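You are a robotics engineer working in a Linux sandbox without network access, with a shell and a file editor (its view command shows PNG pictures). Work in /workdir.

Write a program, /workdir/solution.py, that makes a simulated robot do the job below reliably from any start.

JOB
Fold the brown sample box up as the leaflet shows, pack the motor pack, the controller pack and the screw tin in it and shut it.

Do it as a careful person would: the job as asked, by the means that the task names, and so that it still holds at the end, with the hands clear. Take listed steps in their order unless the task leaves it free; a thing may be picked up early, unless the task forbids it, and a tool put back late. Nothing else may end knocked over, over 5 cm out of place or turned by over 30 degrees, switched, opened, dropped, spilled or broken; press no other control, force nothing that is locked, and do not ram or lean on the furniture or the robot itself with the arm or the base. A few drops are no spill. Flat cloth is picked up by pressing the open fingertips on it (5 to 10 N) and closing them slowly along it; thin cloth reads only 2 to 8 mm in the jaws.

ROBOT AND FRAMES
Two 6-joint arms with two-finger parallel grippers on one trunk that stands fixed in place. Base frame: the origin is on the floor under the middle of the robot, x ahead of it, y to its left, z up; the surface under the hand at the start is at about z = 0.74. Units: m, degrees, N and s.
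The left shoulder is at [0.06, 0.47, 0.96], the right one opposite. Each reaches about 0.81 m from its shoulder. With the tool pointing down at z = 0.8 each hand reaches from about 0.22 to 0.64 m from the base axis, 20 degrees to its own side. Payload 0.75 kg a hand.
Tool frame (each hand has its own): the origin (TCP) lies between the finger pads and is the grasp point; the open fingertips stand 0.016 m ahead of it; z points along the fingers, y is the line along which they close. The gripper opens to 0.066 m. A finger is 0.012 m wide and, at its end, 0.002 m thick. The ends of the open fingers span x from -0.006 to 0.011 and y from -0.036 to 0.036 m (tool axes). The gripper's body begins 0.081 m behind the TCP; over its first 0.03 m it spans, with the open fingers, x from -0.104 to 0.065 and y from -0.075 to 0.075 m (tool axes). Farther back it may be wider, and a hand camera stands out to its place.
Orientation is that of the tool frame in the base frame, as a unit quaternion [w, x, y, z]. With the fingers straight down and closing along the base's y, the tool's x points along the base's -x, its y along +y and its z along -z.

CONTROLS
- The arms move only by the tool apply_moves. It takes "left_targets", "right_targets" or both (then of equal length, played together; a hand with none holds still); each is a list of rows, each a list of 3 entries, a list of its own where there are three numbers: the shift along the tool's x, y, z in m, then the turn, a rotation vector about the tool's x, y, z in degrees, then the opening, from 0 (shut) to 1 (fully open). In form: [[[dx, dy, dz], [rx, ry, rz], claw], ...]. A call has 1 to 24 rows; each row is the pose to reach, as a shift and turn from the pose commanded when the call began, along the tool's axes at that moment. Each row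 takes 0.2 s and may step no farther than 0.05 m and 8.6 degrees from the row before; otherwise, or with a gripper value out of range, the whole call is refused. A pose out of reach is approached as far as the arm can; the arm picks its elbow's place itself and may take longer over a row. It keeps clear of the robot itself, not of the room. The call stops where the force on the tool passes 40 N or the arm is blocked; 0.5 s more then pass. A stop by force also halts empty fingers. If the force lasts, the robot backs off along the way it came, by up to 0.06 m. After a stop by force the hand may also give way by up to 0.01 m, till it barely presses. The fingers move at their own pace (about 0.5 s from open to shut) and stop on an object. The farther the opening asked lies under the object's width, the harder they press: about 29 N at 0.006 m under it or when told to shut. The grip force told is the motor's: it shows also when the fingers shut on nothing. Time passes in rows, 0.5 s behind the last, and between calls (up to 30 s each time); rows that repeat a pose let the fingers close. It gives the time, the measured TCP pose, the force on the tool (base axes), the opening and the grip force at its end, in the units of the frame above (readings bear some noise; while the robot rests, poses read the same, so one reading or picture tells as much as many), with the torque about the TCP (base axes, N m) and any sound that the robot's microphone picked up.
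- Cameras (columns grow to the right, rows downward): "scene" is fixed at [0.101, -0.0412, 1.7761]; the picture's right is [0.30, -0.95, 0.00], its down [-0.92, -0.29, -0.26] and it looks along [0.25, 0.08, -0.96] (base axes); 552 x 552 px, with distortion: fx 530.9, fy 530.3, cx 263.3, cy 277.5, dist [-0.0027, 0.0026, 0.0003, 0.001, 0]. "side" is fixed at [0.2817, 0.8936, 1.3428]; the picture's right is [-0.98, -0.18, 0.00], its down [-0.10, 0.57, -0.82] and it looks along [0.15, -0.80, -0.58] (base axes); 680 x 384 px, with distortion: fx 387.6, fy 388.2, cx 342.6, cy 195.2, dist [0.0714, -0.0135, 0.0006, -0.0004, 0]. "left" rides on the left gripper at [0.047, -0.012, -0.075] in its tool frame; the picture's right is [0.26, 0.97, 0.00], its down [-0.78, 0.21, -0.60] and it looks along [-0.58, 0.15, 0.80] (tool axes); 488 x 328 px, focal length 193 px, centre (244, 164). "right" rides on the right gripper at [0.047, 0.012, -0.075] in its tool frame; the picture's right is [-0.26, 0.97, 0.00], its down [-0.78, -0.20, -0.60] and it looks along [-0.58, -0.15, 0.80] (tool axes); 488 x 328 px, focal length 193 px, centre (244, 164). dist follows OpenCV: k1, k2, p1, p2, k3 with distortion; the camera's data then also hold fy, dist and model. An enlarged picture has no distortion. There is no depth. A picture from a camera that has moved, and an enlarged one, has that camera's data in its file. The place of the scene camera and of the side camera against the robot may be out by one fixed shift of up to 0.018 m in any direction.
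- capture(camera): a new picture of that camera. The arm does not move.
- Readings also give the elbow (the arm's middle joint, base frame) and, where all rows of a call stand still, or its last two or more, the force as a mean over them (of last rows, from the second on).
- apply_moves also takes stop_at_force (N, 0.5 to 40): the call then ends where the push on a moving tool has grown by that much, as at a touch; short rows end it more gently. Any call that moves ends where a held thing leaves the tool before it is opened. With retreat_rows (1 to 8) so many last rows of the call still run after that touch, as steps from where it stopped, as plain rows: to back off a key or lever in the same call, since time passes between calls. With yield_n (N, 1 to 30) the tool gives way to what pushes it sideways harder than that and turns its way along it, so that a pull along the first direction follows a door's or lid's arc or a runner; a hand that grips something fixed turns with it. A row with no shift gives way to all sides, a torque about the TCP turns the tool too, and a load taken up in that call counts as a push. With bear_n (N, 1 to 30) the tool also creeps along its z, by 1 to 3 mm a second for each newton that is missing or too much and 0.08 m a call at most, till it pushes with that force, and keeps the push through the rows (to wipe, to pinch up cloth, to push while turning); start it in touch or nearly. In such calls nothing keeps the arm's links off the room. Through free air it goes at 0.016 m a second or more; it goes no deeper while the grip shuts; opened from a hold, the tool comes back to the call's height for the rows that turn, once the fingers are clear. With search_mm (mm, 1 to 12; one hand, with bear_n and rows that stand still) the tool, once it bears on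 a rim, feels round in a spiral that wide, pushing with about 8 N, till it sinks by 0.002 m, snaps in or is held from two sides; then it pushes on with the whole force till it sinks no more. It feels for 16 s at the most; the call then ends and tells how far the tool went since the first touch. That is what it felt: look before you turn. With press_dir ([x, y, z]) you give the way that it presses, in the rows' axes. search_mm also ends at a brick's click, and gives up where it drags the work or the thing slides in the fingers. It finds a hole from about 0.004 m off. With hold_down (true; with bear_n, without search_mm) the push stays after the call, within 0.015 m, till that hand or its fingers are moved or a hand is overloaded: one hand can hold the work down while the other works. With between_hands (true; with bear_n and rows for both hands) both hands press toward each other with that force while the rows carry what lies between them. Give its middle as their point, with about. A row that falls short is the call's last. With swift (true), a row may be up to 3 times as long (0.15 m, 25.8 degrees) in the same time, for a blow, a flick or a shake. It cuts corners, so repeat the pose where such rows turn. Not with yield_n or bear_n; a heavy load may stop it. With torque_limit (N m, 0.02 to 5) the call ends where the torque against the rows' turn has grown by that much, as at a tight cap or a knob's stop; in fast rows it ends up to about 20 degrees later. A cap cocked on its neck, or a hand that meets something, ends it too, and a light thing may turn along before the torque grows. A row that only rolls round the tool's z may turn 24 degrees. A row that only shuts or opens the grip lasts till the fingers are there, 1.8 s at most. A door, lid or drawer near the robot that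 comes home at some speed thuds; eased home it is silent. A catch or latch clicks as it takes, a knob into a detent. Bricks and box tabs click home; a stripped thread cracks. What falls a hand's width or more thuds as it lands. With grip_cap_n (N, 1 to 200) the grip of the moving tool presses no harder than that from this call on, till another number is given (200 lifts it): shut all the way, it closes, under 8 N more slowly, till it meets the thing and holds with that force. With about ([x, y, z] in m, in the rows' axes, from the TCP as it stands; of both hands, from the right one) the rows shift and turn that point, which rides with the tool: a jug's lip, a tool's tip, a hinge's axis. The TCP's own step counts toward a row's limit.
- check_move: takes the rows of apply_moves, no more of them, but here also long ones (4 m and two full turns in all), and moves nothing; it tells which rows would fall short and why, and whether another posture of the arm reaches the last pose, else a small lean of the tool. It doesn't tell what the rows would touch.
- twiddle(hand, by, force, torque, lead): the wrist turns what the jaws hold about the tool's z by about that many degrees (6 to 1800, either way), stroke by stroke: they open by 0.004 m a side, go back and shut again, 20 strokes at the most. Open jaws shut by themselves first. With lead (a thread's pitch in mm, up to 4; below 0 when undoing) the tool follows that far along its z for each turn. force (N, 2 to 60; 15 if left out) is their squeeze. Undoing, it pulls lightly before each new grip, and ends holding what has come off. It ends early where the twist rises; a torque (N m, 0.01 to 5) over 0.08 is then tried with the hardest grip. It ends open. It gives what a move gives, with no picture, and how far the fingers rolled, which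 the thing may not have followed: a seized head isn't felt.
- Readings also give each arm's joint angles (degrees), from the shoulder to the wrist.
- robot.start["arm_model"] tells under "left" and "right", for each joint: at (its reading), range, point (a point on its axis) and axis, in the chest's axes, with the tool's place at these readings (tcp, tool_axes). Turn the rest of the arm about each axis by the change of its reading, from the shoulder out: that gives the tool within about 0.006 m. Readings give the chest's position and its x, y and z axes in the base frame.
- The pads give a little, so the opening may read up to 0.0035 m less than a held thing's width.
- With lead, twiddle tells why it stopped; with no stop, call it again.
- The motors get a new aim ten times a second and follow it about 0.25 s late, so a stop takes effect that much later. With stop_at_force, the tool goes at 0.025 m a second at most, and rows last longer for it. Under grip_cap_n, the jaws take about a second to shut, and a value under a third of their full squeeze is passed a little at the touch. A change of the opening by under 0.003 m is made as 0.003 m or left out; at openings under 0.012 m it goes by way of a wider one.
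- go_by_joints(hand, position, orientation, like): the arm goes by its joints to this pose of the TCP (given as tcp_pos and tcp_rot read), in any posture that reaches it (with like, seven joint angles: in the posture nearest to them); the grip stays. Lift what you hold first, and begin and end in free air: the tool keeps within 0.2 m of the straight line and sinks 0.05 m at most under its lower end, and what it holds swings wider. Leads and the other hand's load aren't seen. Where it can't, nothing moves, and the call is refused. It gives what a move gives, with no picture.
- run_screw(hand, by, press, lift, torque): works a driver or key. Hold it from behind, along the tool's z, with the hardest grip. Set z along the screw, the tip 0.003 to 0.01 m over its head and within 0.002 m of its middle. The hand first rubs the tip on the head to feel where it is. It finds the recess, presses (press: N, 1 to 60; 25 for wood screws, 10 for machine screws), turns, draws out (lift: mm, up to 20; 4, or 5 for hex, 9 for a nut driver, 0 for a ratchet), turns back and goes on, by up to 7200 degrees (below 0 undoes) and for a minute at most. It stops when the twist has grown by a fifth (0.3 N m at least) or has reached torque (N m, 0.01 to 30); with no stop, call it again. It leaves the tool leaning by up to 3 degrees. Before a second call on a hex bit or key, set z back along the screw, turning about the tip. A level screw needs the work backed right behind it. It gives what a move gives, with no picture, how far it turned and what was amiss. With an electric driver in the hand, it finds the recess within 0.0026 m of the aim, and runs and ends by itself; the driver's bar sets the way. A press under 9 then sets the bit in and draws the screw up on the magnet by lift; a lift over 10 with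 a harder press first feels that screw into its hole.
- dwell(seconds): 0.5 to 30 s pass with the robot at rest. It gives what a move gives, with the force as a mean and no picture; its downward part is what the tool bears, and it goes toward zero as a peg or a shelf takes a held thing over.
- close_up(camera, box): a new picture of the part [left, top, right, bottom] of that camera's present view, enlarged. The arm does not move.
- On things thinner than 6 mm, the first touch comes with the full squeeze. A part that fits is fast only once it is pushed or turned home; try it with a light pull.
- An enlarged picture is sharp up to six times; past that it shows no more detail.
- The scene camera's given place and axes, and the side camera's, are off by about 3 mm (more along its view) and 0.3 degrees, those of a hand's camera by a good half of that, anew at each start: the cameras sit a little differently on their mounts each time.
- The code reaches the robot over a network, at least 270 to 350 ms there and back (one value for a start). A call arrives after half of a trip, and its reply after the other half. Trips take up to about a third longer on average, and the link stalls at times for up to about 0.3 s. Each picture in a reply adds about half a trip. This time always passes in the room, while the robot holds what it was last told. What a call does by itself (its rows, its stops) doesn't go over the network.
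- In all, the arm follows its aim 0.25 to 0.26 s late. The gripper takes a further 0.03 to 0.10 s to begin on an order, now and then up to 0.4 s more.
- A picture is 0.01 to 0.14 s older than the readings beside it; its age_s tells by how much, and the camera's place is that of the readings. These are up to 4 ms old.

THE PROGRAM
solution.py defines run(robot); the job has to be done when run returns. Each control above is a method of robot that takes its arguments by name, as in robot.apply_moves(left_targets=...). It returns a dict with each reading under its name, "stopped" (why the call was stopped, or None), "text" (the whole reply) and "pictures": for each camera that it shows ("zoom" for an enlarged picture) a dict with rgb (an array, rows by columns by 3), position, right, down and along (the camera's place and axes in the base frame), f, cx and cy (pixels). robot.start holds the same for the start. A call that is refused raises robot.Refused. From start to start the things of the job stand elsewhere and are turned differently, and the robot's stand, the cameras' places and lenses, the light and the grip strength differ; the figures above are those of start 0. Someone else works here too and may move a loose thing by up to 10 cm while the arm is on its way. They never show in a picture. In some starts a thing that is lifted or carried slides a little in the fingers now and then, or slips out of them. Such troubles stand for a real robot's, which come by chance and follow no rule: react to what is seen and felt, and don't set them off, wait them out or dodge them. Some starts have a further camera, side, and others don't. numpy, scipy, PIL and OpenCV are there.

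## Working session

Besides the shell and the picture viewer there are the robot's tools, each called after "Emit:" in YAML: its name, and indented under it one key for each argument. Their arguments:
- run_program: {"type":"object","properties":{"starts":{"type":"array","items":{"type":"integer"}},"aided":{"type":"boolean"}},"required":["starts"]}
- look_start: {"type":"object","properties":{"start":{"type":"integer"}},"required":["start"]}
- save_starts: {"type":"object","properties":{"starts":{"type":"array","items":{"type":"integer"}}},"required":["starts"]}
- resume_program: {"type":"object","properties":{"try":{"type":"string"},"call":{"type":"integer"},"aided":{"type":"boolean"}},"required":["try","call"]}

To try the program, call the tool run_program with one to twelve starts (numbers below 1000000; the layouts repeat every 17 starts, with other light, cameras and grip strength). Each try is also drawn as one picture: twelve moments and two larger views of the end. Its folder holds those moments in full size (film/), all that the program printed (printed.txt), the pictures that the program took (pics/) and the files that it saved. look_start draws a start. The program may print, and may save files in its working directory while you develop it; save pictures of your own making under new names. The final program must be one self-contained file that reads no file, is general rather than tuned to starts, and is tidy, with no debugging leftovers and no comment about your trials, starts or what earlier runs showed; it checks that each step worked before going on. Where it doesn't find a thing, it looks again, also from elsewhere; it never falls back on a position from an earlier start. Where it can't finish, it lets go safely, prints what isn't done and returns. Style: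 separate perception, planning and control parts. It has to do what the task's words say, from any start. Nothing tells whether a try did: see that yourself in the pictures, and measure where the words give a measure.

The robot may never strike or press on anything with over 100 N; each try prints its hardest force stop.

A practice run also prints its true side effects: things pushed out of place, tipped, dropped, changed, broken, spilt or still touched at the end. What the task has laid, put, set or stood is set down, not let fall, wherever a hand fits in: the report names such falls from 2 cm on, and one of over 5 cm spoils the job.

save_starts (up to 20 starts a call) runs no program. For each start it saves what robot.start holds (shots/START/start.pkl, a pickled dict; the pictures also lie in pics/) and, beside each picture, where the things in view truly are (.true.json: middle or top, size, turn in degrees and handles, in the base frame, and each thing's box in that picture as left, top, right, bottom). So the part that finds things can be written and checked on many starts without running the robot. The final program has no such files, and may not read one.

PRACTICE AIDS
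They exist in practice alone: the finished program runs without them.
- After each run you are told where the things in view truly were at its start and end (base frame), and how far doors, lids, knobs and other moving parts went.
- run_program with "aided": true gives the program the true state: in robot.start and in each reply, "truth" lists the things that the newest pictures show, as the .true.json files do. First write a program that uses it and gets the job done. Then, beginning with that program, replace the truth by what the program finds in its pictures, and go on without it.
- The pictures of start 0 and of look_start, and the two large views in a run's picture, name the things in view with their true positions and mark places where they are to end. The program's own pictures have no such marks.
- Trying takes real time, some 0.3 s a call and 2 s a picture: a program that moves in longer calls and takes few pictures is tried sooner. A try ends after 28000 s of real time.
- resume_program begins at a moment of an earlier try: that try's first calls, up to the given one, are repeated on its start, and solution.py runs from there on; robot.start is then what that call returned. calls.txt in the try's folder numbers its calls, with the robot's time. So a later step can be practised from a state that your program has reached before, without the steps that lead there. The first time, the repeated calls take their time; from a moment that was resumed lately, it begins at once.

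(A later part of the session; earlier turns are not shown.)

```bash
cd /workdir; cat dev/lib.py dev/kin.py dev/core.py
```

```text
import numpy as np, pickle, os, json
from scipy.spatial.transform import Rotation as Rot, Slerp
def qR(q): return Rot.from_quat([q[1],q[2],q[3],q[0]]).as_matrix()
def rv(v): return Rot.from_rotvec(np.radians(v)).as_matrix()
def vr(R): return np.degrees(Rot.from_matrix(R).as_rotvec())
def Rz(a): return rv([0,0,a])
def Ry(a): return rv([0,a,0])
def Rx(a): return rv([a,0,0])
DOWN=np.diag([-1.,1.,-1.])
def A(*a): return np.array(a,float)
np.set_printoptions(precision=4,suppress=True,linewidth=200)
class Bot:
    def __init__(s,robot,resume=None):
        s.r=robot; s.last=robot.start; s.n=0; s.mem={}; s.log=[]
        s.truth={}
        if resume:
            st=pickle.load(open(f'/workdir/runs/{resume[0]}/state.pkl','rb'))
            s.hist={k:v for k,v in st.items() if k<=resume[1]}
            d=pickle.loads(st[resume[1]]); s.cmd=d['cmd']; s.grip=d['grip']; s.mem=d['mem']; s.truth=d['truth']; s.n=resume[1]
        else:
            s.hist={}
            s.cmd={h:s.meas(h) for h in('left','right')}
            s.grip={'left':1.,'right':1.}
        s.take(robot.start)
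    def take(s,r):
        for t in r.get('truth') or []:
            t=dict(t); t['n']=s.n; s.truth[t['name'].replace('brown sample box','').strip() or 'box']=t
    def call(s,name,**k):
        r=getattr(s.r,name)(**k); s.n+=1
        if 'left_tcp_pos' in r: s.last=r
        s.take(r); return r
    def save(s):
        s.hist[s.n]=pickle.dumps(dict(cmd=s.cmd,grip=s.grip,mem=s.mem,truth=s.truth))
        pickle.dump(s.hist,open('state.pkl','wb'))
    def meas(s,h): return np.array(s.last[h+'_tcp_pos'],float),qR(s.last[h+'_tcp_rot'])
    def force(s,h): return np.array(s.last[h+'_wrist_force'],float)
    def rows(s,h,wps,step,ang):
        p,R=s.cmd[h]; g=s.grip[h]; out=[]
        for w in wps:
            q=np.array(w[0],float) if w[0] is not None else p; S=w[1] if w[1] is not None else R
            g2=w[2] if len(w)>2 and w[2] is not None else g
            d=vr(R.T@S)
            n=max(1,int(np.ceil(max(np.linalg.norm(q-p)/step,np.linalg.norm(d)/ang)-1e-9)))
            for i in range(1,n+1): out.append((p+(q-p)*i/n,R@rv(d*i/n),g+(g2-g)*i/n))
            p,R,g=q,S,g2
        return out
    def move(s,step=0.03,ang=7,hold=0,**kw):
        P={h:s.rows(h,kw.pop(h),step,ang) for h in('left','right') if h in kw}
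        N=max(len(v) for v in P.values())+hold
        for h in P: P[h]+=[P[h][-1]]*(N-len(P[h]))
        for i in range(0,N,24):
            a={}
            for h in P:
                p0,R0=s.cmd[h]
                a[h+'_targets']=[[list(map(float,R0.T@(p-p0))),list(map(float,vr(R0.T@R))),float(np.clip(g,0,1))] for p,R,g in P[h][i:i+24]]
            pre={h:(s.cmd[h][0]-s.meas(h)[0]) for h in P}
            r=s.call('apply_moves',**a,**kw)
            for h in P:
                p,R,g=P[h][i:i+24][-1]; s.cmd[h]=(p,R); s.grip[h]=g
            if r['stopped']:
                print('STOP',s.n,r['stopped'])
                for h in P: s.cmd[h]=(s.meas(h)[0]+pre[h],s.meas(h)[1])
                s.save(); return r
            s.save()
        return r
    def settle(s,h,p,R=None,it=2,tol=0.001):
        for _ in range(it):
            m,M=s.meas(h); e=p-m
            dR=np.eye(3) if R is None else R@M.T
            if np.linalg.norm(e)<tol and np.linalg.norm(vr(dR))<0.7: break
            s.move(**{h:[(s.cmd[h][0]+e,dR@s.cmd[h][1])]})
    def cap(s,cam):
        r=s.call('capture',camera=cam); s.save(); return r['pictures'][cam]
    def zoom(s,cam,box):
        r=s.call('close_up',camera=cam,box=[float(b) for b in box]); s.save(); return r['pictures']['zoom']
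    def zoom_at(s,cam,p,half):
        c=s.mem.setdefault('cam_'+cam,None) or {k:v for k,v in s.r.start['pictures'][cam].items()}
        s.mem['cam_'+cam]=c
        d=np.array(p)-c['position']; z=d@c['along']; u=c['cx']+c['f']*(d@c['right'])/z; v=c['cy']+c['f']*(d@c['down'])/z
        H,W=c['rgb'].shape[:2]; w=c['f']*half/z*(W/H)**.5; hh=w*H/W
        u=np.clip(u,w,W-w); v=np.clip(v,hh,H-hh)
        return s.zoom(cam,[u-w,v-hh,u+w,v+hh])
    def show(s,h,tag=''):
        p,R=s.meas(h); c,C=s.cmd[h]
        print(f'[{s.n}] {tag} {h} meas',p,'err mm',np.round((p-c)*1000,1),'deg',np.round(vr(R@C.T),1),'F',s.force(h),'op',s.last[h+'_opening'],s.last[h+'_grasp_force'])
    def angles(s,tag=''):
        b=s.truth['box']
        print(f'[{s.n}] {tag}',b['centre'],b['yaw'],b['tilt'],{''.join(w[0] for w in k.split()).upper() if k!='lid' else 'lid':t['now'] for k,t in s.truth.items() if 'now' in t and t['n']>=s.n-1 and abs(t['now'])>0.5})
def unit(v): v=np.array(v,float); return v/np.linalg.norm(v)
def toolR(z,x=None,y=None):
    z=unit(z)
    if x is not None: x=unit(np.array(x)-z*np.dot(x,z)); y=np.cross(z,x)
    else: y=unit(np.array(y)-z*np.dot(y,z)); x=np.cross(y,z)
    return np.stack([x,y,z],1)
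def sd(a): return np.sin(np.radians(a))
def cd(a): return np.cos(np.radians(a))
TIP=A(0.002,0,0.016)
class Fr:
    def __init__(s,c,yaw): s.o=A(c[0],c[1],0.74); s.R=Rz(yaw)
    def w(s,p,R,g=None,off=TIP):
        R=s.R@R; return (s.o+s.R@np.array(p,float)-R@off,R,g)
    def tip(s,b,h,off=TIP):
        p,R=b.meas(h); return s.R.T@(p+R@off-s.o)
    def P(s,p): return s.o+s.R@np.array(p,float)
import numpy as np
from scipy.spatial.transform import Rotation as Rot
IDX=[0,1,3,4,5,6]
def rot(ax,a):
    K=np.array([[0,-ax[2],ax[1]],[ax[2],0,-ax[0]],[-ax[1],ax[0],0]]); return np.eye(3)+np.sin(a)*K+(1-np.cos(a))*K@K
class Kin:
    def __init__(s,m,chest=(0,0,.96)):
        s.q0=np.radians(np.array(m['at'])[IDX]); s.pt=np.array(m['point'])[IDX]+chest; s.ax=np.array(m['axis'])[IDX]; s.ax/=np.linalg.norm(s.ax,axis=1)[:,None]
        s.lim=np.radians(np.array(m['range'])[IDX]); s.p0=np.array(m['tcp'])+chest
        s.R0=Rot.from_matrix(np.array(m['tool_axes']).T).as_matrix()
    def fk(s,q):
        R=np.eye(3); t=np.zeros(3); P=[];X=[]
        for i in range(6):
            P.append(R@s.pt[i]+t); X.append(R@s.ax[i])
            r=rot(s.ax[i],q[i]-s.q0[i]); t=t+R@(s.pt[i]-r@s.pt[i]); R=R@r
        return R@s.p0+t,R@s.R0,np.array(P),np.array(X)
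    def jac(s,q):
        p,R,P,X=s.fk(q); return p,R,np.vstack([np.cross(X,p-P).T,X.T])
    def ik(s,p,R,q,it=20):
        q=q.copy()
        for _ in range(it):
            a,B,J=s.jac(q); e=np.r_[p-a,Rot.from_matrix(R@B.T).as_rotvec()*.2]; J[3:]*=.2
            if np.abs(e).max()<2e-5: break
            q=np.clip(q+np.clip(np.linalg.solve(J.T@J+1e-5*np.eye(6),J.T@e),-.3,.3),s.lim[:,0],s.lim[:,1])
        return q,np.linalg.norm(e)
import numpy as np, pickle
from scipy.spatial.transform import Rotation as Rot
from lib import qR,rv,vr,Rx,Ry,Rz,DOWN,A,unit,toolR,sd,cd
from kin import Kin,IDX
import outline as ol
TIP=A(0.002,0,0.016)
HANDS=('left','right')
def grav(K,q):
    p,R,P,X=K.fk(q); ms=[(1.2,(P[1]+P[2])/2,1),(1.0,(P[2]+P[4])/2,2),(.4,P[4],3),(.9,p-.12*R[:,2],5)]
    return np.array([sum(np.cross(c-P[i],[0,0,-9.8*m])@X[i] for m,c,j in ms if j>=i) for i in range(6)])
GS=np.array([0,.002,.002,.006,.006,0])
KP=np.array([120,220,140,80,80,20.])
class Arm:
    def __init__(s,h,model):
        s.h=h; s.K=Kin(model); s.par=np.zeros(18); s.q=s.K.q0.copy(); s.cmd=None; s.grip=1.; s.trim=np.zeros(3); s.s=np.zeros(6); s.lag=np.zeros(6); s.F=np.zeros(3); s.off=TIP
    def lead(s,q,side,F,comp=1.):
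        g=grav(s.K,q); p,R,P,X=s.K.fk(q)
        fr=np.radians([.25,.15+.055*abs(g[1]),.4,.1,.14,.3]); bias=np.radians(-.115)*g*[0,1,1,0,0,0]
        return q+bias+fr*side*comp+s.lag+np.cross(X,p+R@s.off-P)@F/KP
    def dq(s,q): return s.par[:6]*np.radians(2)+s.par[6:12]*GS*grav(s.K,q)
    def true(s,p,R,q):
        a,B,_,_=s.K.fk(q); c,D,_,_=s.K.fk(q+s.dq(q)); E=D@B.T
        return p+c-a+s.trim,E@R
    def motor(s,p,R,q):
        qt,e=s.K.ik(p-s.trim,R,q+s.dq(q)); qm=qt-s.dq(q); qm=qt-s.dq(qm); a,B,_,_=s.K.fk(qm)
        marg=np.degrees(np.minimum(qm-s.K.lim[:,0],s.K.lim[:,1]-qm)).min()
        return a,B,qm,e,marg
class Plan(Exception): pass
class Bot:
    def __init__(s,robot,resume=None):
        s.r=robot; s.last=robot.start; s.n=0; s.hist={}
        if resume:
            st=pickle.load(open(f'/workdir/runs/{resume[0]}/state.pkl','rb'))
            s.hist={k:v for k,v in st.items() if k<=resume[1]}
            s.arm,s.mem,s.truth=pickle.loads(st[resume[1]]); s.n=resume[1]
            s.cams=pickle.load(open(f'/workdir/runs/{resume[0]}/cams.pkl','rb'))
            if 'left_tcp_pos' not in s.last: s.last=s.mem['last']
        else:
            s.arm={h:Arm(h,robot.start['arm_model'][h]) for h in HANDS}; s.mem={}; s.truth={}
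            for h in HANDS: s.arm[h].cmd=s.read(h)
            s.cams={k:{a:(b if a!='rgb' else b.shape) for a,b in v.items()} for k,v in robot.start['pictures'].items()}
        pickle.dump(s.cams,open('cams.pkl','wb'))
        s.take(robot.start)
    def take(s,r):
        for t in r.get('truth') or []:
            t=dict(t); t['n']=s.n; s.truth[t['name'].replace('brown sample box','').strip() or 'box']=t
    def call(s,name,**k):
        r=getattr(s.r,name)(**k); s.n+=1
        if 'left_tcp_pos' in r: s.last=r; s.mem['last']={k:v for k,v in r.items() if k not in('pictures','truth','text')}
        s.take(r); s.save(); return r
    def save(s):
        s.hist[s.n]=pickle.dumps((s.arm,s.mem,s.truth)); pickle.dump(s.hist,open('state.pkl','wb'))
    def read(s,h): return np.array(s.last[h+'_tcp_pos'],float),qR(s.last[h+'_tcp_rot'])
    def joints(s,h): return np.radians(np.array(s.last[h+'_joint angles'])[IDX])
    def pose(s,h): return s.arm[h].true(*s.read(h),s.joints(h))
    def aim(s,h): a=s.arm[h]; return a.true(*a.K.fk(a.q)[:2],a.q)
    def force(s,h): return np.array(s.last.get(h+'_mean force',s.last[h+'_wrist_force']),float)
    def rows(s,h,wps,step,ang,comp=1.):
        a=s.arm[h]; p,R=s.aim(h); g=a.grip; out=[]; q=a.q; side=a.s; F=a.F
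        for w in wps:
            t=np.array(w[0],float) if w[0] is not None else p; S=w[1] if w[1] is not None else R
            g2=w[2] if len(w)>2 and w[2] is not None else g
            F2=np.array(w[3],float) if len(w)>3 and w[3] is not None else F
            d=vr(R.T@S)
            n=max(1,int(np.ceil(max(np.linalg.norm(t-p)/step,np.linalg.norm(d)/ang,np.linalg.norm(F2-F)/4)-1e-9)))
            for i in range(1,n+1):
                m,M,q2,e,marg=a.motor(p+(t-p)*i/n,R@rv(d*i/n),q)
                if e>5e-4 or marg<1 or np.abs(q2-q).max()>.7: raise Plan(f'{h} cannot reach {p+(t-p)*i/n} e={e:.4f} q={np.degrees(q2).round()} from {np.degrees(q).round()}')
                side=np.clip(side+(q2-q)/np.radians(.08),-1,1); q=q2; Fi=F+(F2-F)*i/n
                m,M=a.K.fk(a.lead(q,side,Fi,comp))[:2]
                out.append((m,M,g+(g2-g)*i/n,q,side,Fi))
            p,R,g,F=t,S,g2,F2
        return out
    def move(s,step=0.025,ang=6,hold=0,comp=1.,**kw):
        P={h:s.rows(h,kw.pop(h),min(step,.033),min(ang,6.5),comp) for h in HANDS if h in kw}
        N=max(len(v) for v in P.values())+hold
        for h in P: P[h]+=[P[h][-1]]*(N-len(P[h]))
        for i in range(0,N,24):
            a={}
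            for h in P:
                p0,R0=s.arm[h].cmd
                a[h+'_targets']=[[list(map(float,R0.T@(p-p0))),list(map(float,vr(R0.T@R))),float(np.clip(g,0,1))] for p,R,g,*_ in P[h][i:i+24]]
            r=s.call('apply_moves',**a,**kw)
            for h in P:
                a=s.arm[h]; p,R,a.grip,a.q,a.s,a.F=P[h][i:i+24][-1]; a.cmd=(p,R)
            if r['stopped']:
                print('STOP',s.n,r['stopped'])
                for h in P: a=s.arm[h]; a.q=s.mq(h); a.cmd=a.K.fk(a.lead(a.q,a.s,a.F))[:2]; a.dirty=1
                s.save(); return r
            s.save()
        return r
    def mq(s,h): return s.arm[h].K.ik(*s.read(h),s.joints(h))[0]
    def learn(s,h,gain=.8):
        a=s.arm[h]; a.lag=a.lag+gain*(a.q-s.mq(h))*[1,1,1,0,0,0]
    def err(s,h,off=TIP):
        p,R=s.pose(h); c,C=s.aim(h); return np.round((p+R@off-c-C@off)*1000,1)
    def best_q(s,h,p,R):
        a=s.arm[h]; best=None
        for j4 in(0,60,-60):
          for j6 in(-120,0,120):
            m,M,q,e,marg=a.motor(p,R,np.radians([40,20,90,j4,60,j6])); m,M,q,e,marg=a.motor(p,R,q)
            if e<5e-4 and marg>2 and abs(q[0])<2.2:
                c=abs(q[3])+(q[4]<0)*1+.2*abs(q[5])
                if best is None or c<best[0]: best=(c,m,M,q)
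        if best is None: raise Plan(f'{h} no posture for {p} {R}')
        return best[1:]
    def jump(s,h,w):
        m,M,q=s.best_q(h,w[0],w[1]); x=Rot.from_matrix(M).as_quat(); d=np.degrees(q)
        r=s.call('go_by_joints',hand=h,position=list(map(float,m)),orientation=[float(x[i]) for i in(3,0,1,2)],like=[float(v) for v in(d[0],d[1],0,d[2],d[3],d[4],d[5])])
        if r['stopped']: print('JUMP',r['stopped'])
        s.arm[h].cmd=(m,M); s.arm[h].q=q; s.arm[h].s=np.zeros(6); s.save()
        if len(w)>2 and w[2] is not None and abs(w[2]-s.arm[h].grip)>.01: s.move(**{h:[(None,None,w[2])]})
    def go(s,h,w,**k):
        try:
            q=s.rows(h,[w],.03,7)[-1][3]
            if np.abs(q-s.best_q(h,w[0],w[1])[2]).max()>.3: raise Plan
            s.move(**{h:[w]},**k)
        except Plan: s.jump(h,w)
    def settle(s,h,w,it=3,tol=0.0008,mask=(1,1,1)):
        for _ in range(it):
            m,M=s.pose(h); e=(w[0]+w[1]@TIP-m-M@TIP)*mask
            if np.linalg.norm(e)<tol: break
            p,R=s.aim(h); s.move(**{h:[(p+e*.9,R)]})
    def cap(s,cam):
        r=s.call('capture',camera=cam); s.save(); return r['pictures'][cam]
    def zoom(s,cam,box):
        r=s.call('close_up',camera=cam,box=[float(b) for b in box]); s.save(); return r['pictures']['zoom']
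    def zoom_at(s,cam,p,half):
        c=s.cams[cam]
        d=np.array(p)-c['position']; z=d@c['along']; u=c['cx']+c['f']*(d@c['right'])/z; v=c['cy']+c['f']*(d@c['down'])/z
        H,W=c['rgb'][:2]; w=min(c['f']*half/z*(W/H)**.5,W/2); hh=w*H/W
        u=np.clip(u,w,W-w); v=np.clip(v,hh,H-hh)
        return s.zoom(cam,[u-w,v-hh,u+w,v+hh])
    def ang(s):
        b=s.truth['box']
        nm=lambda k:{'lid':'lid','lid flap':'flap','left lid wing':'Lw','right lid wing':'Rw'}.get(k) or ''.join(w[0] for w in k.split()).upper()
        return f"box {b['centre']} {b['yaw']} t{b['tilt']} "+' '.join(f"{nm(k)}={t['now']:.0f}"+('' if t['n']==s.n else '?') for k,t in sorted(s.truth.items()) if 'now' in t and abs(t['now'])>0.5)
class Fr:
    def __init__(s,c,yaw): s.o=A(c[0],c[1],0.74); s.R=Rz(yaw); s.yaw=yaw
    def w(s,p,R,g=None,off=TIP,F=None):
        R=s.R@R; return (s.o+s.R@np.array(p,float)-R@off,R,g,None if F is None else s.R@np.array(F,float))
    def tip(s,b,h,off=TIP):
        p,R=b.pose(h); return np.round(s.R.T@(p+R@off-s.o)*1000,1)
    def P(s,p): return s.o+s.R@np.array(p,float)
def fin(sign,g=1.): return A(.002,sign*.033*g,.016)
def calibrate(b,F,views):
    obs=[]
    for h in HANDS:
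        a=b.arm[h]
        for w in views[h]:
            try: b.go(h,w,step=.045,ang=8.3)
            except Plan as e: print(e); continue
            c=b.cap(h); r=ol.fit_cam(c,F.o,F.R)
            if r is None or r[2]<40 or r[3]>.3: print('bad view',h,r and r[2:4]); continue
            q=b.joints(h); p,R,P,X=a.K.fk(q); J=np.vstack([np.cross(X,c['position']-P).T,X.T])
            M=np.zeros((6,39)); k=18*HANDS.index(h)
            M[:,k:k+18]=np.hstack([J*np.radians(2),J*grav(a.K,q)*GS,np.block([[R*.0015,np.zeros((3,3))],[np.zeros((3,3)),R*np.radians(.2)]])])
            M[0,36]=M[1,37]=-.0005; M[:3,38]=-np.cross([0,0,1],c['position']-F.o)*.006; M[5,38]=-.006
            W=np.linalg.inv(np.linalg.cholesky(r[1]+np.diag([.0004]*3+[.0015]*3)**2)); obs.append((W@M,W@r[0]))
        b.go(h,PARK[h],step=.045,ang=8.3)
    M=np.vstack([o[0] for o in obs]); y=np.concatenate([o[1] for o in obs]); x=np.linalg.solve(M.T@M+np.eye(39),M.T@y)
    print('calib chi',np.mean((y-M@x)**2),len(obs),x.round(1))
    b.arm['left'].par=x[:18]; b.arm['right'].par=x[18:36]
    return Fr(F.o[:2]+x[36:38]*.0005,F.yaw+np.degrees(x[38]*.006))
PARK={'left':(A(.3,.47,1.02),DOWN,1),'right':(A(.32,-.3,1.0),DOWN,1)}
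def views(F):
    def v(p,ty,tx,roll): return (A(F.o[0]+p[0],F.o[1]+p[1],.74+p[2]),Rx(ty)@Ry(tx)@DOWN@Rz(roll),1)
    return {'left':[v((-.02,.15,.14),0,0,-70),v((-.03,.1,.1),-15,15,0),v((0,.08,.12),-10,0,90),v((0,.0,.1),-40,10,70),v((-.02,-.05,.1),-45,20,0),v((0,-.06,.13),-30,0,-80),v((.03,.1,.13),-25,-10,-100)],
            'right':[v((-.02,-.17,.14),10,0,70),v((-.03,-.1,.12),30,15,0),v((0,-.1,.12),25,0,-60),v((0,-.03,.1),45,10,-80),v((-.02,.02,.1),50,20,0),v((0,0,.13),40,0,80),v((.02,-.1,.13),30,-10,100)]}
```

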